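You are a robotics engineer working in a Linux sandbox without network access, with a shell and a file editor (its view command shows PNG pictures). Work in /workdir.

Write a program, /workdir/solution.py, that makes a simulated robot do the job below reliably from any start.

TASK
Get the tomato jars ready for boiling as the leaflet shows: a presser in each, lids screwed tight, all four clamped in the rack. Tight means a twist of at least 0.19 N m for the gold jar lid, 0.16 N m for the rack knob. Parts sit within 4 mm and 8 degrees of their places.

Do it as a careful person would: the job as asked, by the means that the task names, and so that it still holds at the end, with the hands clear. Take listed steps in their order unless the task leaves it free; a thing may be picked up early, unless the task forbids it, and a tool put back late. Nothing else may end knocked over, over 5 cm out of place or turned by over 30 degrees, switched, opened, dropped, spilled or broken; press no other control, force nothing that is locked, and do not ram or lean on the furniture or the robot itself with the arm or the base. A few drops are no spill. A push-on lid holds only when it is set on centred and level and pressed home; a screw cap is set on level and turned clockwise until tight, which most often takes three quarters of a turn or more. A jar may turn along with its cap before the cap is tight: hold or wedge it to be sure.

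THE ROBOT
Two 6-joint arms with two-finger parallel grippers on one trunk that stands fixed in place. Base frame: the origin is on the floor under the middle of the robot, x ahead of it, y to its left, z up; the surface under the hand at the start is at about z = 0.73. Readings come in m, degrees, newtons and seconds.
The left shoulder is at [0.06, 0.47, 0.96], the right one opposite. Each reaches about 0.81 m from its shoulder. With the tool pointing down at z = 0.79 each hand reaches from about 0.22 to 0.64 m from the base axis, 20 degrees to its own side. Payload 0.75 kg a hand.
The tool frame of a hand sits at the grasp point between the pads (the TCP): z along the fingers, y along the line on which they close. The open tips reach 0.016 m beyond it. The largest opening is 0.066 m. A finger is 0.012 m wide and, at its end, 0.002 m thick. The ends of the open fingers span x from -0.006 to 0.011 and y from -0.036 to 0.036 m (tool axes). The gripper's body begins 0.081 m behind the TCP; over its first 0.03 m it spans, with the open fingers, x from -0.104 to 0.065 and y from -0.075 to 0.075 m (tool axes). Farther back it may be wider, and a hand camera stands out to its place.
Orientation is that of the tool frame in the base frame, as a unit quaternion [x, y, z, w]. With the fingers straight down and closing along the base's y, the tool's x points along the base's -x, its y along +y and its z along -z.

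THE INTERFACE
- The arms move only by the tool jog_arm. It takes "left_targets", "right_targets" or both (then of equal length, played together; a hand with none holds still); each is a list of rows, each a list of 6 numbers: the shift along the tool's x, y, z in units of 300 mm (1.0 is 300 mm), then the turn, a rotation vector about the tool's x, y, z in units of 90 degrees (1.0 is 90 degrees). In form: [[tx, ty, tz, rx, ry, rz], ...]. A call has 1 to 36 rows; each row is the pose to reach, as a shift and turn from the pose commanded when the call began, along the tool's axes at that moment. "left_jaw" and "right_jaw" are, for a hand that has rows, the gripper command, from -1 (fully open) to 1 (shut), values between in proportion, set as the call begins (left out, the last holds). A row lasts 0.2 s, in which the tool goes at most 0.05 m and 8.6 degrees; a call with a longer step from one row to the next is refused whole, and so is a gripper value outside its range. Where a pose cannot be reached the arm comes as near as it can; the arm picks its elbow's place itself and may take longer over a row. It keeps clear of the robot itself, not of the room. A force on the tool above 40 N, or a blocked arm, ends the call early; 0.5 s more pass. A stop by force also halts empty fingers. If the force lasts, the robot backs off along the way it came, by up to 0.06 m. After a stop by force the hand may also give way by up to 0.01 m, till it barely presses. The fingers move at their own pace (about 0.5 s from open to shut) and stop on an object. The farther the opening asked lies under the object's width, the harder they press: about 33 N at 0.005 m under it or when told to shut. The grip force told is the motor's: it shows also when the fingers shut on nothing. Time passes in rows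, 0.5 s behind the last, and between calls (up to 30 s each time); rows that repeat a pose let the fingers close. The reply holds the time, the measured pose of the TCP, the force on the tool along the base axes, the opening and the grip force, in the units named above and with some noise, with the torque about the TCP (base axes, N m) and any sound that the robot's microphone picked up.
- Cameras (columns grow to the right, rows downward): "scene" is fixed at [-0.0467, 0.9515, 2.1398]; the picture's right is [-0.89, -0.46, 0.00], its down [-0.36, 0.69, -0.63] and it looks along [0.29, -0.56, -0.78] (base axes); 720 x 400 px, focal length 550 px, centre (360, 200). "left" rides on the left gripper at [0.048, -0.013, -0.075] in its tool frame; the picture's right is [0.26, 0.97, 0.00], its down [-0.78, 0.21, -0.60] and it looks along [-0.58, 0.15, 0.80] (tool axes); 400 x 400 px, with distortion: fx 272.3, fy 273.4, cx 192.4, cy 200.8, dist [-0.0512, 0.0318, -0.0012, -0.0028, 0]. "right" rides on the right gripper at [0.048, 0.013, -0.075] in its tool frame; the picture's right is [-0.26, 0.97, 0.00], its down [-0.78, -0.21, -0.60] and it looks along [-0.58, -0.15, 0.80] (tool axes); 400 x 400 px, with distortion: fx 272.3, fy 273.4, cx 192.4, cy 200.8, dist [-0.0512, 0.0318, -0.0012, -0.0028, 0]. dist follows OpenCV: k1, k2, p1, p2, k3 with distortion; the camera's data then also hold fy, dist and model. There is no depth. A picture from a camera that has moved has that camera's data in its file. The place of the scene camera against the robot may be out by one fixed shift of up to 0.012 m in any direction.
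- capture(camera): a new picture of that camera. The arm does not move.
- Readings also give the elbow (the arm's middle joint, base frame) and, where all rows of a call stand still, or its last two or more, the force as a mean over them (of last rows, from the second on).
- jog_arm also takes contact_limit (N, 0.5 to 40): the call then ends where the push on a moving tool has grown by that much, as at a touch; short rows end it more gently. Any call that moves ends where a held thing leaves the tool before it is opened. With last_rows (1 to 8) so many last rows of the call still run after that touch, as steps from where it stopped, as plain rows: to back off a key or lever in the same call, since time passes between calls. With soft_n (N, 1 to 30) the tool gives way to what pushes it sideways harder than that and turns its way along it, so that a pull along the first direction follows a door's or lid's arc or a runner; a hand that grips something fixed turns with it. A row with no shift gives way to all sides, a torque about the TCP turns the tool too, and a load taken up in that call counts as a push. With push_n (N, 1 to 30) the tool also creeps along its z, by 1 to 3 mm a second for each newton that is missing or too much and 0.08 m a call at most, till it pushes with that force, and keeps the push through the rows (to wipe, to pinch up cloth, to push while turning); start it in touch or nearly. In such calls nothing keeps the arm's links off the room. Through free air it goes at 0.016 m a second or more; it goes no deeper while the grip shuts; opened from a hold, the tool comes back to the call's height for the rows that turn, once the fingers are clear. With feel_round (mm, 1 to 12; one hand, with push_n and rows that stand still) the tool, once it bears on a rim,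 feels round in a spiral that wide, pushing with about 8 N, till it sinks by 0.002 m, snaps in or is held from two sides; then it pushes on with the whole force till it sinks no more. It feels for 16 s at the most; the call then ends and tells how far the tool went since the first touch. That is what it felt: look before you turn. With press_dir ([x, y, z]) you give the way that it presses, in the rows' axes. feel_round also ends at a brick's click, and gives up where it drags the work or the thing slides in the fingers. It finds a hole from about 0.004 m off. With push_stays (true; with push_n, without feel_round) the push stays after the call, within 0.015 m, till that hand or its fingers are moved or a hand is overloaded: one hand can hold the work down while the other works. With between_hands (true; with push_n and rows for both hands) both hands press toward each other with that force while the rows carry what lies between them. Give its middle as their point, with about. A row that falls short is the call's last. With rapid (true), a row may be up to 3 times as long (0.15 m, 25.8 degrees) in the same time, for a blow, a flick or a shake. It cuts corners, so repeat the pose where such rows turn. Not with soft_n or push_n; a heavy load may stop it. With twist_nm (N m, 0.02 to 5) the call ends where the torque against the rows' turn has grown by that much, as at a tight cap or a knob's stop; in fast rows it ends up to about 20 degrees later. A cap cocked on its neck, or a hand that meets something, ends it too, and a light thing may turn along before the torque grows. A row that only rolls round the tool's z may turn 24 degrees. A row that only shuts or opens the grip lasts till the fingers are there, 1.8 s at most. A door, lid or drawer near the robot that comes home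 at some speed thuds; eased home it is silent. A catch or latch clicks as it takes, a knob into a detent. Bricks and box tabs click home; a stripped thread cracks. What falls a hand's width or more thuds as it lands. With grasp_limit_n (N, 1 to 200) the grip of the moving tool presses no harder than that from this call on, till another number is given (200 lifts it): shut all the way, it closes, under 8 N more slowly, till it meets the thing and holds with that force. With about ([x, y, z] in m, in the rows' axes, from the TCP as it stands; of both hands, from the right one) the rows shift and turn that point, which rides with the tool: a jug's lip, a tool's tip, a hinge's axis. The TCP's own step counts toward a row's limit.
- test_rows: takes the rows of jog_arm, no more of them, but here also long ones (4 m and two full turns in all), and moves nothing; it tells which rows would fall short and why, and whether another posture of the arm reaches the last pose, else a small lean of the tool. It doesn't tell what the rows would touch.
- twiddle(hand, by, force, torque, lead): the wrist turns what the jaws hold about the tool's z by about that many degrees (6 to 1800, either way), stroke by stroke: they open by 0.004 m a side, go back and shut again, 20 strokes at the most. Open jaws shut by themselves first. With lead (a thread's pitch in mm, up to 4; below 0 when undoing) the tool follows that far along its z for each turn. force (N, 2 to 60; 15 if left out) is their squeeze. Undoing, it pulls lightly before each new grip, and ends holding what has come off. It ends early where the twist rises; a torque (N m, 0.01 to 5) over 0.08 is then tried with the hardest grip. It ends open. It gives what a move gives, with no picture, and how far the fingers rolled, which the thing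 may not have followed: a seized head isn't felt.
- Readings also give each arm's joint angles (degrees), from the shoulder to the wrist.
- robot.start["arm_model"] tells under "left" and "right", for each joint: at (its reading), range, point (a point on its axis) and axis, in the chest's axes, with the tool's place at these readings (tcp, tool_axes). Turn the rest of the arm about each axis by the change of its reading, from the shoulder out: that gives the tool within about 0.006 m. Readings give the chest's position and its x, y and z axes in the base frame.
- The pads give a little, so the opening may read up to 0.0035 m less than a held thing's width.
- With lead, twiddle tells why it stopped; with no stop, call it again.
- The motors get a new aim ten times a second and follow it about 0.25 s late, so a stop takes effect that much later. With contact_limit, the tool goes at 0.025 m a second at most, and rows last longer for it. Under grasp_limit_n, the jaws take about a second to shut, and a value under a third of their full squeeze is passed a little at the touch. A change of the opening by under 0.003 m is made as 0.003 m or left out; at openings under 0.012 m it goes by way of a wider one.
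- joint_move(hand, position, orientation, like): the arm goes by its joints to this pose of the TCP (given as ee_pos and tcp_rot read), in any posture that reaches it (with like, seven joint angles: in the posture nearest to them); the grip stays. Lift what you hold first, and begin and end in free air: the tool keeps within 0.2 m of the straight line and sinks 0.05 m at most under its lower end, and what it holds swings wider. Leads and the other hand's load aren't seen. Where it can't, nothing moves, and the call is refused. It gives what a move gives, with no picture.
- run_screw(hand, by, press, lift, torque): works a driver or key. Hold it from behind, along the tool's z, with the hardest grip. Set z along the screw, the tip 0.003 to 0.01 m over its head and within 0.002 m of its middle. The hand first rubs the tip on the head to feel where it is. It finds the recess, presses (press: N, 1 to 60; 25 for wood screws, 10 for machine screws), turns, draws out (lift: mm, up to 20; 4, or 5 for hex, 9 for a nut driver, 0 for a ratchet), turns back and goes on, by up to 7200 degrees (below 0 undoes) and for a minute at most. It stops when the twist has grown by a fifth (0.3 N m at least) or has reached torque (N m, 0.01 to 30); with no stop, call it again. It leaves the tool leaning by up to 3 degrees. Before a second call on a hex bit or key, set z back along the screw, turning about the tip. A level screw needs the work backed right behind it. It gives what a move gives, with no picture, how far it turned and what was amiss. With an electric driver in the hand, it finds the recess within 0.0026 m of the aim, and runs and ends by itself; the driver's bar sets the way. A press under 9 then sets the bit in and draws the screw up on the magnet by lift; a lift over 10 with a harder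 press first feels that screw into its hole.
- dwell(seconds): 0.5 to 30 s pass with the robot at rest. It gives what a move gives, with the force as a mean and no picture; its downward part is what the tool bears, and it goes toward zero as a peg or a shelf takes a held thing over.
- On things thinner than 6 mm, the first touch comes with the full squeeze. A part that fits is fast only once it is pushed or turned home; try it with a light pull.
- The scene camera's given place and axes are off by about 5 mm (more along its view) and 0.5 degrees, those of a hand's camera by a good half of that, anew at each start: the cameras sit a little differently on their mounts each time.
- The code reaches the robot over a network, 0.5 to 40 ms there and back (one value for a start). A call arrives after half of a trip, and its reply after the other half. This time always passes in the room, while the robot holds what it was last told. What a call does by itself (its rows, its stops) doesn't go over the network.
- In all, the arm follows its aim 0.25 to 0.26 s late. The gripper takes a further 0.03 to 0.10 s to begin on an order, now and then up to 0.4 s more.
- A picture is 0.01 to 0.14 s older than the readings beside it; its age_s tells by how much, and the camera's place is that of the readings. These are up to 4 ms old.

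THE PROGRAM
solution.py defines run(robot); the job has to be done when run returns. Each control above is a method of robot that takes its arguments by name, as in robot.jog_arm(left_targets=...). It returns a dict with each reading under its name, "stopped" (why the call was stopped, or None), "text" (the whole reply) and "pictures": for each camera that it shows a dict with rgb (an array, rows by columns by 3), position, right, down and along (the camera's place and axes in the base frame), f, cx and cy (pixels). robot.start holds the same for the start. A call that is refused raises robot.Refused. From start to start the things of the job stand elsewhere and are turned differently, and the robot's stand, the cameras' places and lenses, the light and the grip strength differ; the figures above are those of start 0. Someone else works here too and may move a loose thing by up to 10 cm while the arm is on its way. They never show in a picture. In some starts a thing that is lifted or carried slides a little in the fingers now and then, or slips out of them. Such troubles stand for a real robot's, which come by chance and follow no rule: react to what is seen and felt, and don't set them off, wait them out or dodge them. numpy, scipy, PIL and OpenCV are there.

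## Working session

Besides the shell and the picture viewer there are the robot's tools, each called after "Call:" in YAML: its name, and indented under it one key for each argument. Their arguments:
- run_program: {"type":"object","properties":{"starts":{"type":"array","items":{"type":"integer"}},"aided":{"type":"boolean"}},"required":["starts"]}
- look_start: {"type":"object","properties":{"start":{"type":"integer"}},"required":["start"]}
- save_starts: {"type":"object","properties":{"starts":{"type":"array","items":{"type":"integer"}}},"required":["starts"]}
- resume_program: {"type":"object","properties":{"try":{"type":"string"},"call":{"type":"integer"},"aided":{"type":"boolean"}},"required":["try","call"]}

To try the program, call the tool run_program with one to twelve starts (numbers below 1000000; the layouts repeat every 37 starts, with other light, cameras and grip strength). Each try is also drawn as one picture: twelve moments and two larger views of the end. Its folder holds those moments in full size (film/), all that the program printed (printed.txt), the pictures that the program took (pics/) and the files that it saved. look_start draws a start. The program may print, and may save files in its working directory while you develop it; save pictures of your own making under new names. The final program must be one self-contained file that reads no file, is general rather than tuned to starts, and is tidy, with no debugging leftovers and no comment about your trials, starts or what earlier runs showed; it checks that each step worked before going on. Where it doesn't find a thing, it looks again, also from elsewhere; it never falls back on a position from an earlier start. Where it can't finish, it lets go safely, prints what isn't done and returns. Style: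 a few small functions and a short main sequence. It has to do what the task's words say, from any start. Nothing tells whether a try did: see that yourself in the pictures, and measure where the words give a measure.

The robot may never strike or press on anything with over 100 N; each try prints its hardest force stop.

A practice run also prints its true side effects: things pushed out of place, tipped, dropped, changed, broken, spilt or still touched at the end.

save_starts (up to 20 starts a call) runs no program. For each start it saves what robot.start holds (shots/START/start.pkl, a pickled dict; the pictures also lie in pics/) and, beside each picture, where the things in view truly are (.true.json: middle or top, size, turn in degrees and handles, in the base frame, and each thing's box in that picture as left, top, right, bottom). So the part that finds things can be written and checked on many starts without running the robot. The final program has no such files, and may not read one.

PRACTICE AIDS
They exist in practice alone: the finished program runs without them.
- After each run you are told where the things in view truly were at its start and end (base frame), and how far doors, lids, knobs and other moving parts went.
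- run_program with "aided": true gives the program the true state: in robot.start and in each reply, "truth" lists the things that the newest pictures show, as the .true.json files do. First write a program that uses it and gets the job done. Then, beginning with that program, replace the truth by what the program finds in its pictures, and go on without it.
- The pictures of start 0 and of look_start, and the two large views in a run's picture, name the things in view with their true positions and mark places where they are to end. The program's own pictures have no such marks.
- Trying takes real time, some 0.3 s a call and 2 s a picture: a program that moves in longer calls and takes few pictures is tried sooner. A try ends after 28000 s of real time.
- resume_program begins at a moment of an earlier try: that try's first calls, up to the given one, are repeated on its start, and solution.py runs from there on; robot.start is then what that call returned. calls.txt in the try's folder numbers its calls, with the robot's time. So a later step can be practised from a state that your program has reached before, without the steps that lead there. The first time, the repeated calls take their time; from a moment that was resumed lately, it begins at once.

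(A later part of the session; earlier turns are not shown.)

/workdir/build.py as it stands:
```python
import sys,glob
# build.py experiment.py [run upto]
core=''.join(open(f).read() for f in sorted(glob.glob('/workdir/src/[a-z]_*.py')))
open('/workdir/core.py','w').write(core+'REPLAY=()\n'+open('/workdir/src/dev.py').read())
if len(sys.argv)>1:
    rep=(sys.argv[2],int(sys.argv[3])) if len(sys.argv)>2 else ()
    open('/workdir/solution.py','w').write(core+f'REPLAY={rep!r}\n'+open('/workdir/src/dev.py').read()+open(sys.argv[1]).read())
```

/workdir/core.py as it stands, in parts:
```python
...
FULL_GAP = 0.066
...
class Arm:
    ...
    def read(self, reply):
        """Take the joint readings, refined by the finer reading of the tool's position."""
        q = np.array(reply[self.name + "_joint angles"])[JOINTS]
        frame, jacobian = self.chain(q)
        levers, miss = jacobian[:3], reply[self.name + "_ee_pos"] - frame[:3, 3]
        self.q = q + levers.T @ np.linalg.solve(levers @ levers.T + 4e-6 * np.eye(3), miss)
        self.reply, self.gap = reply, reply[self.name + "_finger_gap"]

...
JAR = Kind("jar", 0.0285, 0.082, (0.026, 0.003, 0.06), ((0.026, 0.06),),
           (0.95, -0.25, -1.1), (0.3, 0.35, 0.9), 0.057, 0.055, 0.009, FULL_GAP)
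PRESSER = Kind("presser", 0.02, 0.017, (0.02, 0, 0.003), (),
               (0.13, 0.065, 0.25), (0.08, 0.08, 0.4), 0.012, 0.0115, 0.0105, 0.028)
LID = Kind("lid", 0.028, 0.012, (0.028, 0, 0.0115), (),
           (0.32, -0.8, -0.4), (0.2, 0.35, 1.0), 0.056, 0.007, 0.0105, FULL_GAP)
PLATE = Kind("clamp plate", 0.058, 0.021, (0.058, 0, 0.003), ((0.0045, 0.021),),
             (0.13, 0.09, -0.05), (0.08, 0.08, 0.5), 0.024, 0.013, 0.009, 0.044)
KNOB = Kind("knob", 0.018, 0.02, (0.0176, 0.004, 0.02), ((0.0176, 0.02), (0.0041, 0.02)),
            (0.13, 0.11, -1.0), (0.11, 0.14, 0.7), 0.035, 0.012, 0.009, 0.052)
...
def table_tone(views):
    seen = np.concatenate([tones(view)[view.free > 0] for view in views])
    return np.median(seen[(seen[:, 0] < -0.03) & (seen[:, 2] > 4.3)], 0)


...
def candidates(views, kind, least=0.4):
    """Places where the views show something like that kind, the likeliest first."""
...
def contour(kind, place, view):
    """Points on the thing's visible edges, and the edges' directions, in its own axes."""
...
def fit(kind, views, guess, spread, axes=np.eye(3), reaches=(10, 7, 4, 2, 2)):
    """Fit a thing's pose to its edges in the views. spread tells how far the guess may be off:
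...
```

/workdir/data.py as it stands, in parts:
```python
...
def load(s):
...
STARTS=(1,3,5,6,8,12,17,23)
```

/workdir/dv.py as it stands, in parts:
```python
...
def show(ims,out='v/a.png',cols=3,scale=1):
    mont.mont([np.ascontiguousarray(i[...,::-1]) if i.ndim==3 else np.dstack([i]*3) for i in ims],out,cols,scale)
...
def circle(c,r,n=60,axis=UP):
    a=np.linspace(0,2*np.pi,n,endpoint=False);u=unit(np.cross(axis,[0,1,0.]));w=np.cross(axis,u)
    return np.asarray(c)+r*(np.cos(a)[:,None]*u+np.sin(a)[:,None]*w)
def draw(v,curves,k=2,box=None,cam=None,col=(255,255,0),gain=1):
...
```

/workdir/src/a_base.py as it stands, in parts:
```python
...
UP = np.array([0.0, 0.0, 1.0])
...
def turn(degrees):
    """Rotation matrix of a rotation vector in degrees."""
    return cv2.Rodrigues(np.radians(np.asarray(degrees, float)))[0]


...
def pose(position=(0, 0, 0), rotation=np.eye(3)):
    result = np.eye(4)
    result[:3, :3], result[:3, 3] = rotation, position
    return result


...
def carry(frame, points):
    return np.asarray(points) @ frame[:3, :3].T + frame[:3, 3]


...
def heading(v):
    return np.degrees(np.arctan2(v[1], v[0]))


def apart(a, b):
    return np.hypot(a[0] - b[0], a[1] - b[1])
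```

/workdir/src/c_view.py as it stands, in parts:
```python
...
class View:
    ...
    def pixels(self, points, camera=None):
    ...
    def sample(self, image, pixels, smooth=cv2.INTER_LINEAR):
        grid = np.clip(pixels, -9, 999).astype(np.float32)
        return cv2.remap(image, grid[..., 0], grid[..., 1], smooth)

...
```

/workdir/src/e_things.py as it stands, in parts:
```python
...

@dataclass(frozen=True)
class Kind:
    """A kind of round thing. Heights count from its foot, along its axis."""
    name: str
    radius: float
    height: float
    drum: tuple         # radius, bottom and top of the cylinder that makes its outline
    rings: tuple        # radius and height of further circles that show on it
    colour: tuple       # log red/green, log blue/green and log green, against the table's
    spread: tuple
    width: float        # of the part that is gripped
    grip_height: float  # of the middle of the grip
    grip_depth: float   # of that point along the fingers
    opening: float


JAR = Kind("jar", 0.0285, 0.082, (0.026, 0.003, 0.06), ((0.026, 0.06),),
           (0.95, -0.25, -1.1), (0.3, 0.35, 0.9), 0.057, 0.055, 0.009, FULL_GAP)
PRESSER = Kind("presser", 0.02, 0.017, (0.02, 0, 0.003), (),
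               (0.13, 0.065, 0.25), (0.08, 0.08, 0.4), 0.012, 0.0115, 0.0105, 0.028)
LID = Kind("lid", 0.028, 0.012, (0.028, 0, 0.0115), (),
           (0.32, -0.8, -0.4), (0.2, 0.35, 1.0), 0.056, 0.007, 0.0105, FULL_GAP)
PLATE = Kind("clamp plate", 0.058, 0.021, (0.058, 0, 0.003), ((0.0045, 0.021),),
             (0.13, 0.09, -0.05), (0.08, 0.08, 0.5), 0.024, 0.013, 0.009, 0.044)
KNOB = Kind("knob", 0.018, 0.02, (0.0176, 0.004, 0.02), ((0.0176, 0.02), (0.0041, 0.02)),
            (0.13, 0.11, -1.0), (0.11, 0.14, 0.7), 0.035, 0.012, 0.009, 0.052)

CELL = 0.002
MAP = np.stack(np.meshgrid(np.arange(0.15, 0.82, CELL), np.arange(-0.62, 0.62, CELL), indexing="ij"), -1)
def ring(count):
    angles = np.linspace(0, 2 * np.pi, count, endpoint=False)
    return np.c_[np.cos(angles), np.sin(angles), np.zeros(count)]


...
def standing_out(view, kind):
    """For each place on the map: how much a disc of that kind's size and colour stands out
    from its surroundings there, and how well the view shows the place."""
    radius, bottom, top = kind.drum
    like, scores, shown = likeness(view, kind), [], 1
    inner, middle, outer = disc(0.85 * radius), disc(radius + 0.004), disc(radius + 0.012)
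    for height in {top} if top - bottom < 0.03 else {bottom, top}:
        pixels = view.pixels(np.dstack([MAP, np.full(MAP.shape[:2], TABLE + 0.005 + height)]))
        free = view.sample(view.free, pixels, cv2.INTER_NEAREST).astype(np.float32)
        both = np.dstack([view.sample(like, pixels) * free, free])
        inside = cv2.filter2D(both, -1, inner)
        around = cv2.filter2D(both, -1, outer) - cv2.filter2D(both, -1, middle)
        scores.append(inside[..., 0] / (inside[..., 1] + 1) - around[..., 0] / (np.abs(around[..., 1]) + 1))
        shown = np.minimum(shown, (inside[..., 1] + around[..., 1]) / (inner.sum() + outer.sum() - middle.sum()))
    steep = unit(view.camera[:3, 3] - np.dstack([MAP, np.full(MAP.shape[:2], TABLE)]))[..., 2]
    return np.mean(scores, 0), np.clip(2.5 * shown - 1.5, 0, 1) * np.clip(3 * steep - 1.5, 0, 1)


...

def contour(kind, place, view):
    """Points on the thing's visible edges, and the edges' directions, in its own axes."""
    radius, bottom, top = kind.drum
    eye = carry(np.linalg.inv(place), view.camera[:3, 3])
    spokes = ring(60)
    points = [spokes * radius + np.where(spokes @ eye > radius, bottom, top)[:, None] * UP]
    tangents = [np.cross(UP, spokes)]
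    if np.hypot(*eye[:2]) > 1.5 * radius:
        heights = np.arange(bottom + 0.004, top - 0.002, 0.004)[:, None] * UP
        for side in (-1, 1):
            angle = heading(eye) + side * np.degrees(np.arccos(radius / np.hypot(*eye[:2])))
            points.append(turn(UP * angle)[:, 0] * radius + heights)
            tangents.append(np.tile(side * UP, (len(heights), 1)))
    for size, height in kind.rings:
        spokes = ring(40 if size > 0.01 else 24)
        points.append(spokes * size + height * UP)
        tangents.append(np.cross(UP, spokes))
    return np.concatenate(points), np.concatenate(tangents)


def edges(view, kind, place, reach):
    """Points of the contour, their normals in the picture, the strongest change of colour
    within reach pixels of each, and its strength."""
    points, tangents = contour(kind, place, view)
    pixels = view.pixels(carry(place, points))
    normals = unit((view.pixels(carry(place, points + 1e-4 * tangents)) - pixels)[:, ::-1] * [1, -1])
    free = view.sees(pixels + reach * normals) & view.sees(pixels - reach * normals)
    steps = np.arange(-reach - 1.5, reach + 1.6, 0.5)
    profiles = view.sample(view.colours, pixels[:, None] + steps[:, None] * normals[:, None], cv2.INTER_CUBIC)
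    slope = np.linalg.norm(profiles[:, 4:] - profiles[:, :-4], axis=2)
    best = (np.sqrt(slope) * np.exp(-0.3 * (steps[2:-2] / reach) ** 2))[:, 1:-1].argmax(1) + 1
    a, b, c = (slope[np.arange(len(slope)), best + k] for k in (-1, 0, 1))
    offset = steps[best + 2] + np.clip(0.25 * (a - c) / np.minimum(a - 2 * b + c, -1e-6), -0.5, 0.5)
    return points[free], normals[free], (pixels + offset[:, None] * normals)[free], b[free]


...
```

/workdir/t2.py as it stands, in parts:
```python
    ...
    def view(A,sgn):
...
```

```bash
cd /workdir && cat e3.py e9.py dv.py data.py lg.py
```

```text
def park(arm):
    s=1 if arm.name=='left' else -1
    arm.move(pose([0.28,0.36*s,1.0],pointing(-20*s)),within=0.02)
ANG=[(0,0,0),(-60,-15,0),(-35,10,15),(0,20,0),(35,10,-15),(60,-15,0),(0,-25,0)]
def T(robot,name,cam='scene'):
    robot.capture(camera=cam); return truths(robot,name)
def align(arm,rack,t):
    yaw=heading(rack[:3,0]);yaw+=(t['yaw']-yaw+45)%90-45
    arm.frame=rack_frame(*t['centre'][:2],yaw)@np.linalg.inv(rack)@arm.frame
def rep(tag,arm):
    r=arm.reply;n=arm.name
    extra=[l for l in r['text'].split('\n') if not l.startswith(('left_','right_','right joints','left joints','chest','time'))]
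    print(arm.robot.n,tag,arm.pose[:3,3]*1000,'gap %.1f'%(arm.gap*1000),r[n+'_grip_force'],'F',r.get(n+'_mean force',r[n+'_ft_force']),'T',r[n+'_torque'],extra)
def brief(ts): return [(t['centre'],t['yaw'],t['tilt']) for t in ts]
def upright(arm,p,extra=0.04,yaw=None):
    b=heading(p-arm.shoulder) if yaw is None else yaw
    for lean in range(0,60,2):
        g=pose(p,pointing(b,lean))
        if arm.reaches(g) and arm.reaches(shifted(g,[0,0,extra])): return g
def setup(robot):
    L,R=Arm(robot,'left'),Arm(robot,'right')
    park(L);park(R)
    t=T(robot,'boiling rack')[0];mid=np.array([*t['centre'][:2],RACK_FLOOR])
    for A in(L,R):
        rack=gauge_rack(A,mid,ANG);align(A,rack,t);print(A.errors)
        if A is L: park(L)
    g=upright(R,mid+[0,0,0.095]);rot=g[:3,:3]
    R.move(shifted(g,-rot[:,2]*0.08),within=0.003)
    R.move(g,within=0.0015,speed=0.015);R.grip(0)
    R.move(shifted(g,[0,0,0.02]),speed=0.01)
    spot=np.array([0.28,-0.008,RACK_FLOOR]);g2=shifted(g,spot-mid)
    R.move(shifted(g2,[0,0,0.02]),speed=0.02)
    R.glide(shifted(g2,[0,0,-0.003]),speed=0.005)
    R.grip(FULL_GAP)
    R.move(shifted(g2,-rot[:,2]*0.1),within=0.02)
    park(R)
    print('n',robot.n,t)
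    return L,R
def save_state(robot,L,R):
    pickle.dump([{k:v for k,v in a.__dict__.items() if k not in('robot','rack_views','finger_edges','reply')} for a in(L,R)],open(f'state_{robot.n+getattr(main,"base",0)}.pkl','wb'))
def load_state(robot,run,n):
    out=[];main.base=n
    for d in pickle.load(open(f'/workdir/runs/{run}/state_{n}.pkl','rb')):
        a=Arm.__new__(Arm);a.__dict__.update(d);a.robot=robot;a.rack_views=[];a.finger_edges=[];out.append(a)
    return out
def cups(t):
    f=rack_frame(*t['centre'][:2],(t['yaw']+45)%90-45+0.0)
    return carry(f,np.array([[1,-1,0],[-1,-1,0],[1,1,0],[-1,1,0]])*0.046)
def near(ts,p): return min(ts,key=lambda t:np.linalg.norm(np.array(t['centre'])-p))
def rolled(arm,goal,roll):
    q=arm.joints_for(goal,arm.q);q[5]=roll;return arm.pose_at(q,arm.errors)
def roll_to(arm,roll):
    q=arm.q.copy();q[5]=roll;arm.follow(np.linspace(arm.q,q,int(abs(roll-arm.q[5])/7.5)+3))
def twist(arm,by,step=6,hold=0,**kw):
    n=int(np.ceil(abs(by)/step));q0=arm.q[5]
    st=arm.jog([[0,0,0,0,0,by*k/n/90] for k in list(range(1,n+1))+[n]*hold],**kw)
    arm.command=arm.command+[0,0,0,0,0,arm.q[5]-q0];return st
def press(arm,force):
    for _ in range(4):
        miss=force-arm.reply[arm.name+'_ft_force'][2]
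        if abs(miss)<1.5: break
        c=arm.command-np.degrees(arm.chain(arm.q)[1][2])*[0,1,1,0,0,0]*miss/3.7*0.9
        arm.send(list(np.linspace(arm.command,c,4))[1:]+[c]*3)
def park(arm):
    s=1 if arm.name=='left' else -1
    arm.move(pose([0.28,0.36*s,1.0],pointing(-20*s)),within=0.02)
ANG=[(0,0,0),(-60,-15,0),(-35,10,15),(0,20,0),(35,10,-15),(60,-15,0),(0,-25,0)]
def T(robot,name,cam='scene'):
    robot.capture(camera=cam); return truths(robot,name)
def align(arm,rack,t):
    yaw=heading(rack[:3,0]);yaw+=(t['yaw']-yaw+45)%90-45
    arm.frame=rack_frame(*t['centre'][:2],yaw)@np.linalg.inv(rack)@arm.frame
def rep(tag,arm):
    r=arm.reply;n=arm.name
    extra=[l for l in r['text'].split('\n') if not l.startswith(('left_','right_','right joints','left joints','chest','time'))]
    print(arm.robot.n,tag,arm.pose[:3,3]*1000,'gap %.1f'%(arm.gap*1000),r[n+'_grip_force'],'F',r.get(n+'_mean force',r[n+'_ft_force']),'T',r[n+'_torque'],extra)
def brief(ts): return [(t['centre'],t['yaw'],t['tilt']) for t in ts]
def upright(arm,p,extra=0.04,yaw=None):
    b=heading(p-arm.shoulder) if yaw is None else yaw
    for lean in range(0,60,2):
        g=pose(p,pointing(b,lean))
        if arm.reaches(g) and arm.reaches(shifted(g,[0,0,extra])): return g
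def setup(robot):
    L,R=Arm(robot,'left'),Arm(robot,'right')
    park(L);park(R)
    t=T(robot,'boiling rack')[0];mid=np.array([*t['centre'][:2],RACK_FLOOR])
    for A in(L,R):
        rack=gauge_rack(A,mid,ANG);align(A,rack,t);print(A.errors)
        if A is L: park(L)
    g=upright(R,mid+[0,0,0.095]);rot=g[:3,:3]
    R.move(shifted(g,-rot[:,2]*0.08),within=0.003)
    R.move(g,within=0.0015,speed=0.015);R.grip(0)
    R.move(shifted(g,[0,0,0.02]),speed=0.01)
    spot=np.array([0.28,-0.008,RACK_FLOOR]);g2=shifted(g,spot-mid)
    R.move(shifted(g2,[0,0,0.02]),speed=0.02)
    R.glide(shifted(g2,[0,0,-0.003]),speed=0.005)
    R.grip(FULL_GAP)
    R.move(shifted(g2,-rot[:,2]*0.1),within=0.02)
    park(R)
    print('n',robot.n,t)
    return L,R
def save_state(robot,L,R):
    pickle.dump([{k:v for k,v in a.__dict__.items() if k not in('robot','rack_views','finger_edges','reply')} for a in(L,R)],open(f'state_{robot.n+getattr(main,"base",0)}.pkl','wb'))
def load_state(robot,run,n):
    out=[];main.base=n
    for d in pickle.load(open(f'/workdir/runs/{run}/state_{n}.pkl','rb')):
        a=Arm.__new__(Arm);a.__dict__.update(d);a.robot=robot;a.rack_views=[];a.finger_edges=[];out.append(a)
    return out
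def cups(t):
    f=rack_frame(*t['centre'][:2],(t['yaw']+45)%90-45+0.0)
    return carry(f,np.array([[1,-1,0],[-1,-1,0],[1,1,0],[-1,1,0]])*0.046)
def near(ts,p): return min(ts,key=lambda t:np.linalg.norm(np.array(t['centre'])-p))
def rolled(arm,goal,roll):
    q=arm.joints_for(goal,arm.q);q[5]=roll;return arm.pose_at(q,arm.errors)
def roll_to(arm,roll):
    q=arm.q.copy();q[5]=roll;arm.follow(np.linspace(arm.q,q,int(abs(roll-arm.q[5])/7.5)+3))
def twist(arm,by,step=6,hold=0,**kw):
    n=int(np.ceil(abs(by)/step));q0=arm.q[5]
    st=arm.jog([[0,0,0,0,0,by*k/n/90] for k in list(range(1,n+1))+[n]*hold],**kw)
    arm.command=arm.command+[0,0,0,0,0,arm.q[5]-q0];return st
def press(arm,force):
    for _ in range(4):
        miss=force-arm.reply[arm.name+'_ft_force'][2]
        if abs(miss)<1.5: break
        c=arm.command-np.degrees(arm.chain(arm.q)[1][2])*[0,1,1,0,0,0]*miss/3.7*0.9
        arm.send(list(np.linspace(arm.command,c,4))[1:]+[c]*3)
def find_rack(arm):
    for x,y in[(0.48,0),(0.48,0.12),(0.48,-0.12),(0.36,0),(0.6,0)]:
        aim=np.array([x,y,RACK_FLOOR])
        arm.move(reachable_viewpoint(arm,aim,distance=0.36),within=0.02);v=arm.look()
        over,sure=sight_rack(v,aim,0.25)
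        print('lookout',x,y,over is not None,sure)
        if over is not None: return (v.camera@np.linalg.inv(over))[:3,3]*[1,1,0]+[0,0,RACK_FLOOR]
def main(robot):
    L,R=Arm(robot,'left'),Arm(robot,'right')
    park(L);park(R);racks=[]
    for A in(L,R):
        racks.append(gauge_rack(A,find_rack(A),ANG));print(A.errors);park(A)
    print('agree',agree((L,R),racks))
    t=T(robot,'boiling rack')[0];things=robot.truth
    for A,r in zip((L,R),racks):
        r=A.frame@r;print(r[:3,3]*1000,heading(r[:3,0]),t['centre'],t['yaw'])
    save_state(robot,L,R);print('state',robot.n)
    for A,s,names in((L,1,('small tomato jar','jar presser')),(R,-1,('gold jar lid','clamp plate','rack knob'))):
        seen={}
        for x,y in[(0.32,0.15),(0.5,0.15),(0.68,0.15),(0.68,0.4),(0.5,0.4),(0.32,0.4)]:
            A.move(reachable_viewpoint(A,np.array([x,y*s,TABLE]),lean=-10,distance=0.36),within=0.02);A.look()
            for t in robot.truth:
                if t['name'] in names: seen[t['name'],tuple(t['centre'])]=t
        print(A.name,len(seen),robot.n)
        for t in seen.values():
            for swing,lean in((-30,-10),(30,15)):
                A.move(reachable_viewpoint(A,np.array(t['centre']),swing,lean,distance=0.15,lowest=0.885),within=0.02);A.look()
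        park(A)
from core import *
import core,mont
def show(ims,out='v/a.png',cols=3,scale=1):
    mont.mont([np.ascontiguousarray(i[...,::-1]) if i.ndim==3 else np.dstack([i]*3) for i in ims],out,cols,scale)
def replay(run,exp,upto=10**9,fn='main',quiet=True):
    """re-run an experiment on its log; returns all Views (call number, view, truth)"""
    import io,contextlib
    views=[];old=Arm.look
    def look(s):
        v=old(s);v.n=s.robot.n;v.truth=s.robot.truth;views.append(v);return v
    Arm.look=look
    g=dict(vars(core));exec(open(exp).read(),g);t=Tape(None,run,upto)
    with contextlib.redirect_stdout(io.StringIO() if quiet else __import__('sys').stdout):
        try: g[fn](t)
        except TapeEnd as e: print(e)
    Arm.look=old
    return views
def circle(c,r,n=60,axis=UP):
    a=np.linspace(0,2*np.pi,n,endpoint=False);u=unit(np.cross(axis,[0,1,0.]));w=np.cross(axis,u)
    return np.asarray(c)+r*(np.cos(a)[:,None]*u+np.sin(a)[:,None]*w)
def draw(v,curves,k=2,box=None,cam=None,col=(255,255,0),gain=1):
    im=cv2.resize(np.clip(v.rgb*float(gain),0,255).astype(np.uint8),None,fx=k,fy=k,interpolation=cv2.INTER_CUBIC)
    for c in curves:
        for u in v.pixels(c,cam):
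            if np.abs(u).max()<2000: cv2.circle(im,tuple(np.int32(np.round((u+.5)*k-.5))),0 if k<3 else 1,col,-1)
    if box is not None:
        u=np.int32(np.clip(v.pixels(np.array(box[0],float),cam),box[1],400-box[1]))
        im=im[(u[1]-box[1])*k:(u[1]+box[1])*k,(u[0]-box[1])*k:(u[0]+box[1])*k]
    return im
def views_of(run,state):
    """all hand views in a run's log, with the arms' calibration from a saved state (run, n)"""
    log=pickle.load(open(f'/workdir/runs/{run}/log.pkl','rb'));arms={}
    for d in pickle.load(open(f'/workdir/runs/{state[0]}/state_{state[1]}.pkl','rb')):
        a=Arm.__new__(Arm);a.__dict__.update(d);arms[a.name]=a
    out={}
    for i,(n,k,r) in enumerate(log):
        if 'left_ee_pos' in r:
            for a in arms.values(): a.read(r)
        if n=='capture' and k['camera'] in arms:
            r=unpack(r);v=View(arms[k['camera']],r['pictures'][k['camera']]);v.truth=r.get('truth');v.n=i;out[i]=v
    return out
from dv import *
import os
NAMES={'small tomato jar':'jar','jar presser':'presser','gold jar lid':'lid','clamp plate':'plate','rack knob':'knob'}
def load(s):
    r=f'024_start{s}';V=views_of(r,(r,37));K=[k for k in V if k>37];D={}
    for name in('left','right'):
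        vs=[V[k] for k in K if V[k].arm.name==name];seen={}
        for v in vs[:6]:
            for t in v.truth:
                if NAMES.get(t['name']) in(('jar','presser') if name=='left' else('lid','plate','knob')): seen[t['name'],tuple(t['centre'])]=t
        D[name]=vs[:6];D.setdefault('things',[]).extend((NAMES[t['name']],t,vs[6+2*i:8+2*i]) for i,t in enumerate(seen.values()))
    D['gauge']=[V[k] for k in V if k<=37]
    return D
STARTS=(1,3,5,6,8,12,17,23)
from core import *
import sys
log=pickle.load(open(f'runs/{sys.argv[1]}/log.pkl','rb'))
for i in range(int(sys.argv[2]),min(int(sys.argv[3])+1,len(log))):
    n,kw,r=log[i]
    if n=='capture': print(i,n,kw['camera']);continue
    h='left' if 'left_targets' in kw or kw.get('hand')=='left' else 'right'
    extra=[l for l in r['text'].split('\n') if not l.startswith(('left_','right_','right joints','left joints','chest','time'))]
    print(i,n[:3],h[0],len(kw.get(h+'_targets',[])),{k:v for k,v in kw.items() if 'targets' not in k},r['time'],r[h+'_ee_pos'],r[h+'_joint angles'],r[h+'_finger_gap'],r[h+'_ft_force'],r[h+'_torque'],*extra)
```

```bash
cd /workdir && cat t20.py && python build.py && cat > t21.py <<'EOF'
from data import *
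import sys
KINDS={'jar':JAR,'presser':PRESSER,'lid':LID,'plate':PLATE,'knob':KNOB}
s=int(sys.argv[1]);D=load(s);ims=[]
for a in('left','right'): D[a][0].arm.table_tone=table_tone(D[a])
for name,t,vs in D['things']:
    k=KINDS[name];c=np.array(t['centre'])
    cand=min(candidates(D[vs[0].arm.name],k),key=lambda p:apart(p,c))
    p,sup=fit(k,vs,pose(cand[:3]),[6,6,5,10,10])
    mid=carry(p,UP*k.height/2)
    print(name,(cand[:2]-c[:2])*1000,'fit-true',(mid-c)*1000,'tilt %.1f / %s'%(np.degrees(np.arccos(p[2,2])),t['tilt']),'sup %.2f'%sup)
    for v in vs: ims.append(cv2.resize(draw(v,[carry(p,contour(k,p,v)[0])],k=2,box=(mid,90 if name!='presser' else 60)),(240,240)))
show(ims,cols=7)
EOF
python t21.py 5
```

```text
from data import *
import time
KS={'jar':JAR,'presser':PRESSER,'lid':LID,'plate':PLATE,'knob':KNOB}
for s in STARTS:
    D=load(s)
    for side in('left','right'): D[side][0].arm.table_tone=table_tone([v for v in D['gauge'] if v.arm.name==side])
    for k,K in KS.items():
        t0=time.time();C=candidates(D['left']+D['right'],K,0.25);T=[t for kk,t,_ in D['things'] if kk==k]
        out=[]
        for c in C:
            d=min(apart(c,t['centre']) for t in T)
            out.append('%.2f(%.0f)'%(c[3],d*1000) if d<0.02 else 'X%.2f@%.2f,%.2f'%(c[3],c[0],c[1]))
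        print(s,k,len(T),*out,'%.1fs'%(time.time()-t0))
jar [ 0. -3.] fit-true [-1.32 -0.84 -1.5 ] tilt 1.6 / 0 sup 0.87
presser [-1. -2.] fit-true [-1.72 -0.89  1.82] tilt 3.3 / 0 sup 1.00
jar [1. 0.] fit-true [-1.78 -0.78 -1.39] tilt 0.9 / 0 sup 0.84
presser [-3. -1.] fit-true [-0.57 -0.52  2.99] tilt 4.5 / 0 sup 1.00
jar [ 1. -2.] fit-true [-1.84 -1.3  -1.58] tilt 1.3 / 0 sup 0.79
presser [-2.  1.] fit-true [-1.42 -0.06  2.77] tilt 3.2 / 0 sup 1.00
jar [ 1. -3.] fit-true [-3.67  0.67  1.18] tilt 6.9 / 16 sup 0.60
presser [-1. -1.] fit-true [-0.68 -0.19  2.44] tilt 2.9 / 0 sup 1.00
plate [-1.  1.] fit-true [-2.89  0.32  0.46] tilt 0.3 / 0 sup 0.95
lid [-3.  0.] fit-true [-2.65  0.23  4.58] tilt 14.5 / 0 sup 0.75
lid [-2.  0.] fit-true [-2.47  0.19 -0.38] tilt 8.4 / 10 sup 0.95
lid [-3.  0.] fit-true [-2.54  0.54  3.85] tilt 13.5 / 0 sup 0.76
lid [-1. -1.] fit-true [-2.08  0.32  2.39] tilt 15.6 / 0 sup 0.67
knob [-1.  0.] fit-true [-2.63  0.5  -0.67] tilt 0.0 / 0 sup 0.94
```

View /workdir/v/a.png

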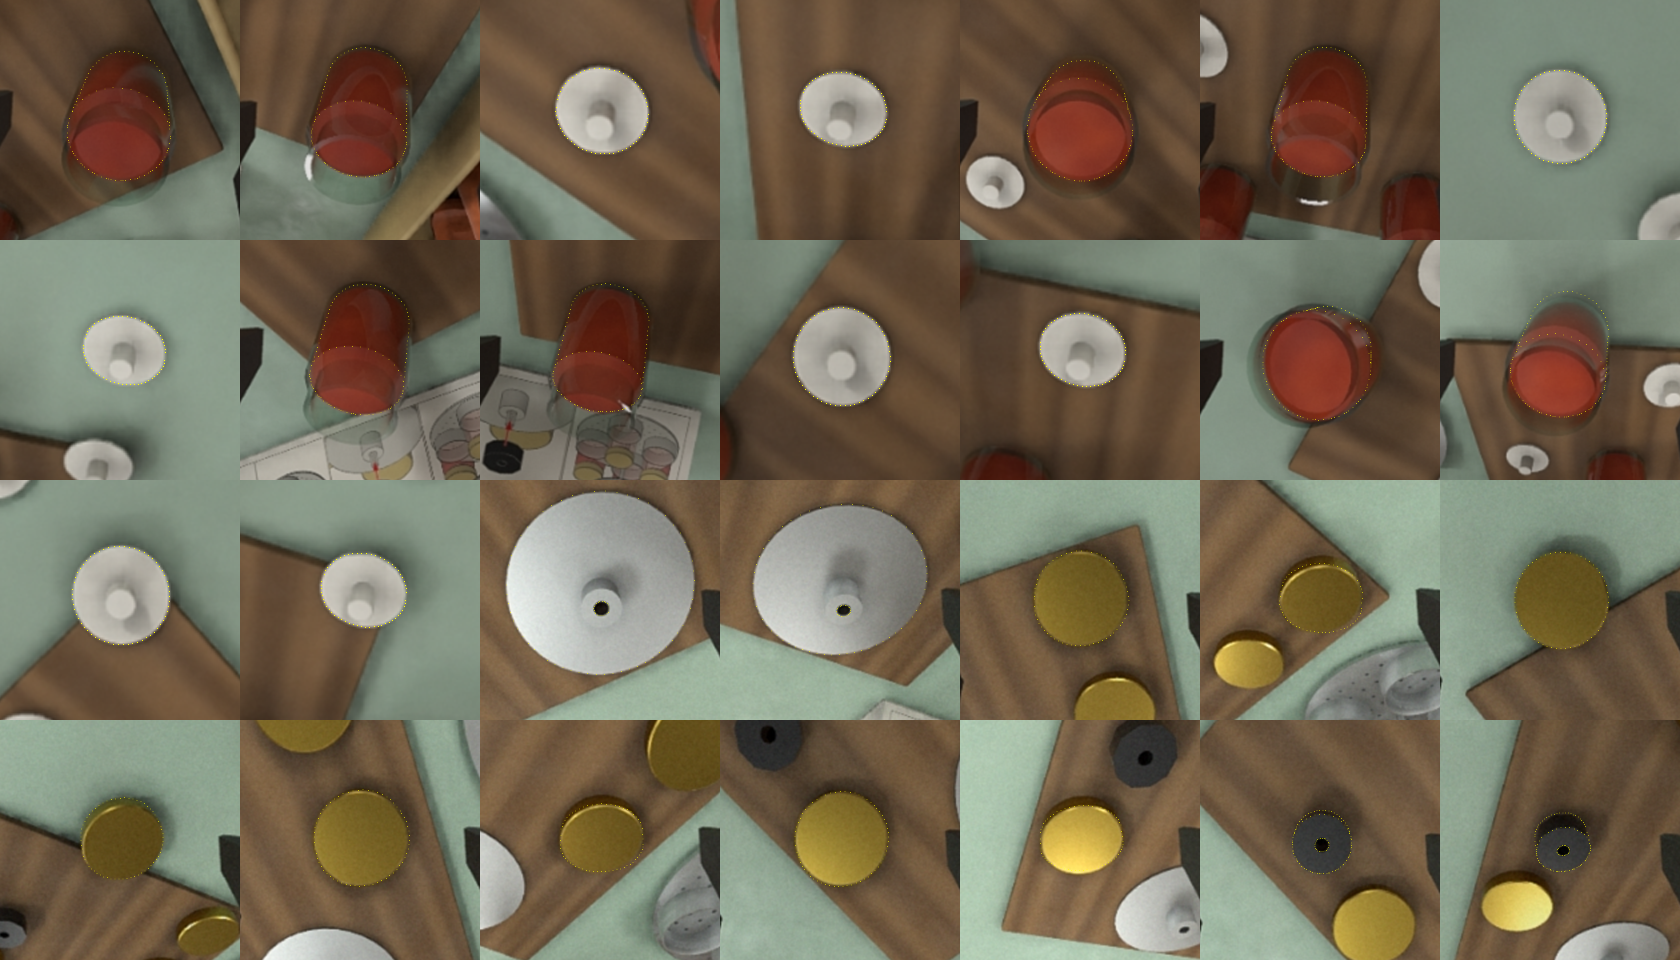

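```bash
cd /workdir && cat > t22.py <<'EOF'
from data import *
import sys
D=load(5);ims=[]
for i in (6,0,9,10):
    name,t,vs=D['things'][i];c=np.array(t['centre'])+[-0.002,0,0]
    for v in vs: ims.append(draw(v,[],k=3,box=(c,66),gain=1.4))
show(ims,cols=4)
EOF
python t22.py
```

```text
(no output)
```

View /workdir/v/a.png

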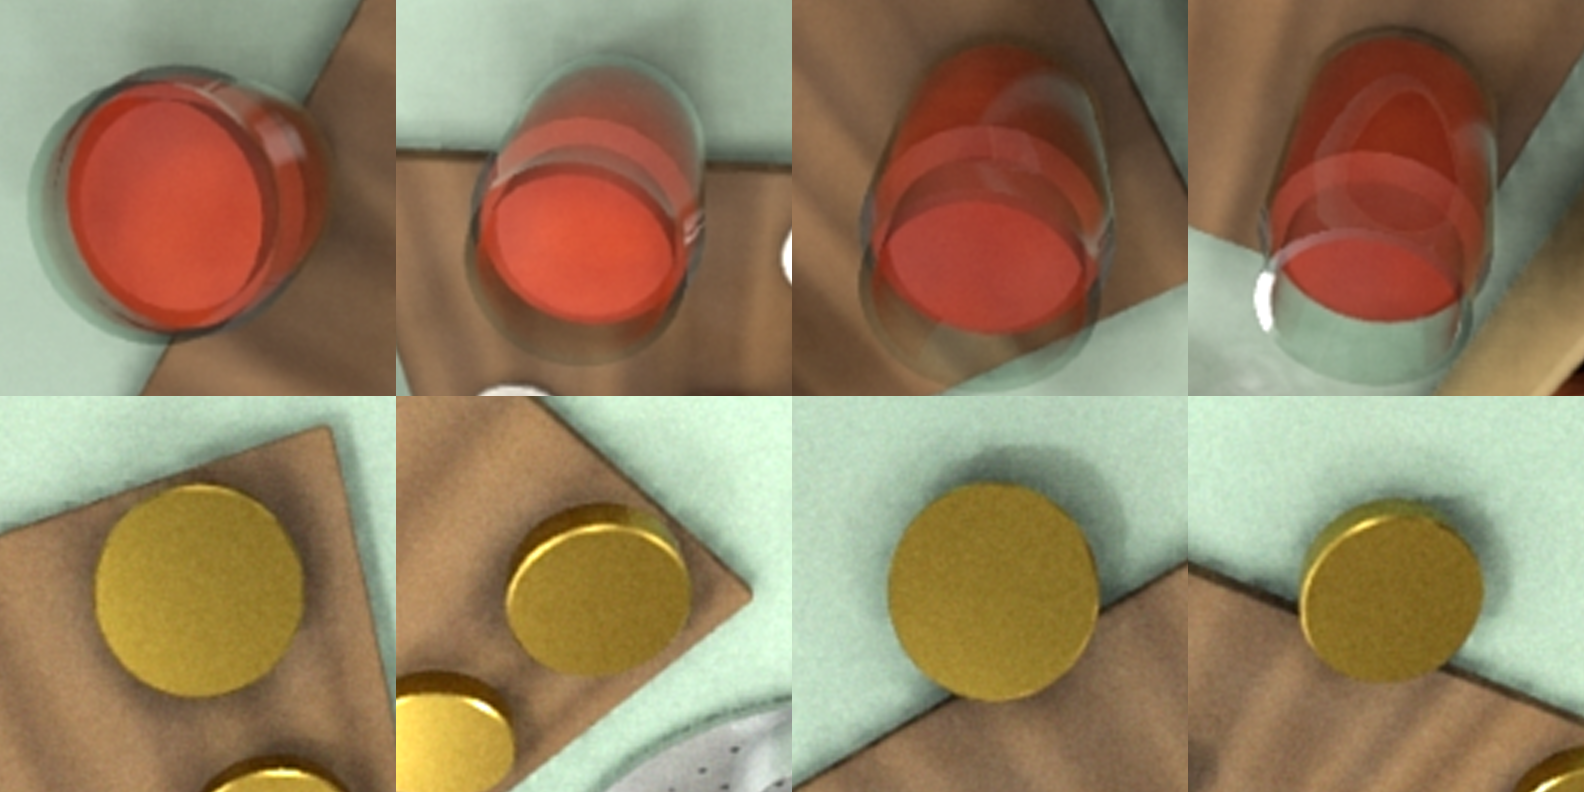

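```bash
cd /workdir && cat > t23.py <<'EOF'
from data import *
import sys,pickle
KINDS={'jar':JAR,'presser':PRESSER,'lid':LID,'plate':PLATE,'knob':KNOB}
acc={}
for s in STARTS:
    D=load(s)
    for a in('left','right'): D[a][0].arm.table_tone=table_tone(D[a])
    for name,t,vs in D['things']:
        k=KINDS[name];c=np.array(t['centre'])
        if t['tilt']>1: continue
        z=0.738 if c[2]-k.height/2>0.734 else 0.730
        cand=min(candidates(D[vs[0].arm.name],k),key=lambda p:apart(p,c))
        p,sup=fit(k,vs[:1],pose([*cand[:2],z]),[6,6,0.01,0.01,0.01])
        rs=np.arange(0.002,k.radius+0.004,0.0002);hs=np.arange(-0.003,k.height+0.004,0.0002 if name!='jar' else 0.0004)
        for v in vs:
            g=np.sqrt(sum(cv2.Sobel(v.colours,-1,*d)**2 for d in((1,0),(0,1))).sum(2))/8
            eye=heading(v.camera[:3,3]-p[:3,3])
            for j,angs in enumerate((np.arange(-40,41,4),np.r_[60:121:4,-120:-59:4],np.arange(140,221,4))):
                a=np.radians(eye+angs);sp=np.c_[np.cos(a),np.sin(a),0*a]
                P=p[:3,3]+rs[None,:,None,None]*sp+hs[::-1,None,None,None]*UP
                px=v.pixels(P).reshape(len(hs),-1,2)
                m=np.sqrt(v.sample(g,px)).reshape(len(hs),len(rs),-1).mean(2)
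                acc[name,j]=acc.get((name,j),0)+m
            acc[name]=rs,hs
ims=[]
for name in KINDS:
    rs,hs=acc[name]
    m=np.dstack([acc[name,j] for j in range(3)]);m=(m-m.min((0,1)))/np.ptp(m,axis=(0,1))
    im=np.uint8(m**1.5*255);k=3 if name in('lid','presser','knob') else 2 
    im=cv2.resize(im,None,fx=k,fy=k,interpolation=cv2.INTER_CUBIC)
    for r in np.arange(0.005,rs[-1],0.005):
        for h in np.arange(0,hs[-1],0.005 if name!='jar' else 0.01):
            cv2.circle(im,(int(((r-rs[0])/0.0002+.5)*k),int(((hs[-1]-h)/(hs[1]-hs[0])+.5)*k)),1,(255,255,255),-1)
    pad=np.zeros((480,620,3),np.uint8);pad[:im.shape[0],:im.shape[1]]=im[:480,:620];ims.append(pad)
show(ims,cols=3)
EOF
python t23.py
```

```text
(no output)
```

View /workdir/v/a.png

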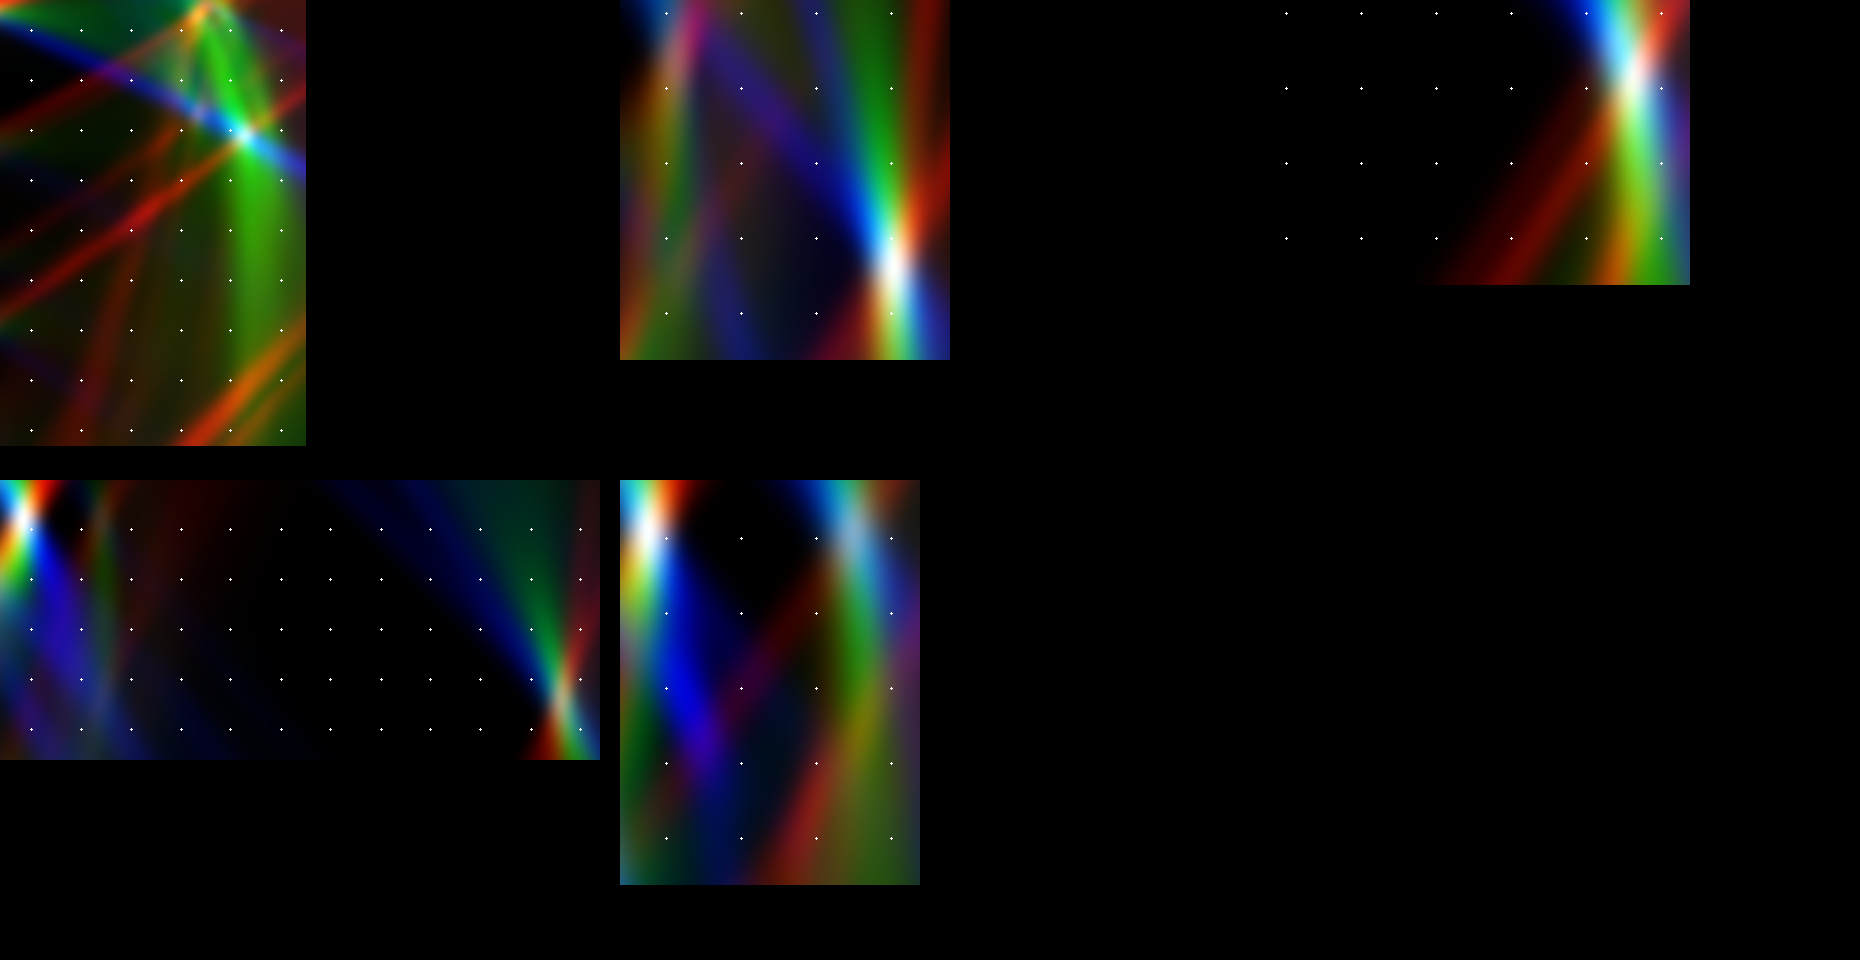

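```bash
cd /workdir && python - <<'EOF'
import re
s=open('src/e_things.py').read()
a=s.index('@dataclass');b=s.index('CELL = 0.002')
s=s[:a]+'''@dataclass(frozen=True)
class Kind:
    """A kind of round thing. Heights count from its foot, along its axis."""
    name: str
    radius: float
    height: float
    rings: tuple        # radius and height of the circles that show on it, the main one first
    wall: float         # how far a wall of its colour shows below the main circle
    colour: tuple       # log red/green, log blue/green and log green, against the table's
    spread: tuple
    width: float        # of the part that is gripped
    grip_height: float  # of the middle of the grip
    grip_depth: float   # of that point along the fingers
    opening: float


JAR = Kind("jar", 0.0285, 0.082, ((0.0265, 0.059), (0.022, 0.0823)), 0.056,
           (0.95, -0.25, -1.1), (0.3, 0.35, 0.9), 0.057, 0.055, 0.009, FULL_GAP)
PRESSER = Kind("presser", 0.02, 0.017, ((0.0202, 0.003), (0.006, 0.017)), 0,
               (0.13, 0.065, 0.25), (0.08, 0.08, 0.4), 0.012, 0.0115, 0.0105, 0.028)
LID = Kind("lid", 0.028, 0.012, ((0.0281, 0.0108),), 0,
           (0.32, -0.8, -0.4), (0.2, 0.35, 1.0), 0.056, 0.007, 0.0105, FULL_GAP)
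PLATE = Kind("clamp plate", 0.058, 0.021, ((0.0581, 0.003), (0.0043, 0.021)), 0,
             (0.13, 0.09, -0.05), (0.08, 0.08, 0.5), 0.024, 0.013, 0.009, 0.044)
KNOB = Kind("knob", 0.018, 0.02, ((0.0176, 0.02), (0.004, 0.02)), 0,
            (0.13, 0.11, -1.0), (0.11, 0.14, 0.7), 0.035, 0.012, 0.009, 0.052)

'''+s[b:]
s=s.replace('''    radius, bottom, top = kind.drum
    like,''','''    radius, top = kind.rings[0]
    like,''').replace("for height in {top} if top - bottom < 0.03 else {bottom, top}:","for height in {top, top - kind.wall}:")
a=s.index('def contour');b=s.index('def edges')
s=s[:a]+'''def contour(kind, place, view):
    """Points on the thing's visible edges, and the edges' directions, in its own axes."""
    spokes = [ring(int(20 + 1400 * radius)) for radius, _ in kind.rings]
    points = [each * radius + height * UP for each, (radius, height) in zip(spokes, kind.rings)]
    tangents = [np.cross(UP, each) for each in spokes]
    eye, (radius, top) = carry(np.linalg.inv(place), view.camera[:3, 3]), kind.rings[0]
    if kind.wall and np.hypot(*eye[:2]) > 1.5 * radius:
        heights = (top - np.arange(0.004, kind.wall, 0.004))[:, None] * UP
        for side in (-1, 1):
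            angle = heading(eye) + side * np.degrees(np.arccos(radius / np.hypot(*eye[:2])))
            points.append(turn(UP * angle)[:, 0] * radius + heights)
            tangents.append(np.tile(side * UP, (len(heights), 1)))
    return np.concatenate(points), np.concatenate(tangents)


'''+s[b:]
open('src/e_things.py','w').write(s)
EOF
python build.py; cat > t24.py <<'EOF'
from data import *
import sys,pickle,os,time
KINDS={'jar':JAR,'presser':PRESSER,'lid':LID,'plate':PLATE,'knob':KNOB}
def multi(k,vs,c):
    mid=c+UP*k.rings[0][1]
    G=[pose(mid-R@UP*k.rings[0][1],R) for R in [np.eye(3)]+[turn(14*d) for d in ring(5)]]
    return max((fit(k,vs,g,[6,6,5,12,12]) for g in G),key=lambda r:r[1])
res={}
for s in STARTS:
    D=load(s);rows=[]
    for a in('left','right'): D[a][0].arm.table_tone=table_tone(D[a])
    C={n:candidates(D['left' if n in('jar','presser') else 'right'],k) for n,k in KINDS.items()}
    for name,t,vs in D['things']:
        k=KINDS[name];c=np.array(t['centre'])
        cand=min(C[name],key=lambda p:apart(p,c))
        p,sup=multi(k,vs,cand[:3])
        mid=carry(p,UP*k.height/2)
        rows.append((name,(mid-c)*1000,np.degrees(np.arccos(p[2,2])),t['tilt'],sup,c))
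    M=np.array([np.r_[1,r[5][:2]] for r in rows]);E=np.array([r[1] for r in rows])
    off=np.median(E,0);print(s,'offset',off,'range',E[:,:2].min(0),E[:,:2].max(0))
    for r in rows:
        res.setdefault(r[0],[]).append(np.r_[r[1]-[*off[:2],0],r[2]-r[3],r[4]])
        if r[3]>0 or r[2]>4 or r[4]<0.6: print('   ',r[0],r[1]-[*off[:2],0],'tilt %.1f/%d sup %.2f'%r[2:5])
for n,r in res.items(): print(n,np.mean(r,0),np.std(r,0),np.min(r,0)[-1])
EOF
time python t24.py
```

```text
1 offset [-2.67 -0.58  0.17] range [-3.25 -1.41] [-2.22 -0.35]
3 offset [1.27 0.35 0.52] range [ 0.29 -0.14] [2.1  0.95]
    presser [-0.34  0.12  0.49] tilt 19.1/19 sup 0.98
5 offset [-2.14 -0.12 -0.12] range [-3.03 -1.04] [-1.15  0.55]
    jar [ 0.66  0.2  -0.5 ] tilt 15.3/16 sup 0.85
    lid [-0.35  0.29 -0.1 ] tilt 9.2/10 sup 1.00
6 offset [-3.57  2.08  0.58] range [-4.84  0.57] [-2.45  2.82]
    presser [0.51 0.39 1.28] tilt 20.9/21 sup 0.93
8 offset [ 8.95 -2.15  0.16] range [ 4.66 -3.77] [11.24  0.17]
    lid [-3.85  0.56  0.48] tilt 13.5/14 sup 0.95
12 offset [-0.67 -2.42  0.21] range [-4.17 -3.23] [ 0.03 -1.21]
    jar [ 0.02 -0.73  0.18] tilt 16.3/17 sup 0.78
    lid [-3.46  0.73  0.19] tilt 14.8/15 sup 0.97
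    lid [-2.22  0.4   0.22] tilt 10.7/11 sup 1.00
17 offset [-0.67  1.74  0.2 ] range [-1.08  1.21] [0.1  2.68]
    jar [-0.33  0.15 -0.94] tilt 13.0/14 sup 0.82
    presser [-0.41 -0.54 -0.3 ] tilt 16.9/18 sup 0.93
    presser [ 0.61 -0.25 -0.12] tilt 25.3/26 sup 0.94
    lid [ 0.77 -0.19  0.41] tilt 13.4/16 sup 0.99
23 offset [7.47 7.3  1.03] range [3.98 4.65] [13.85 10.11]
    presser [-0.47 -2.06  1.15] tilt 23.5/24 sup 0.99
    lid [ 6.38 -1.17  1.01] tilt 12.3/12 sup 1.00
jar [ 0.14 -0.01 -0.68  0.27  0.85] [0.87 0.87 0.37 0.43 0.05] 0.6842105263157895
presser [-0.19 -0.09  1.16  0.47  0.93] [0.99 1.02 0.74 0.52 0.03] 0.8223684210526315
plate [-0.1  -0.08  0.73  0.17  0.99] [2.15 0.79 0.35 0.09 0.01] 0.979757085020243
lid [-0.16 -0.01  0.41  0.76  0.99] [2.52 0.54 0.51 0.81 0.02] 0.940677966101695
knob [-0.44 -0.05  0.33  0.67  0.99] [2.72 0.5  0.6  0.16 0.01] 0.9637681159420289
real	0m33.130s
user	0m33.000s
sys	0m0.445s
```

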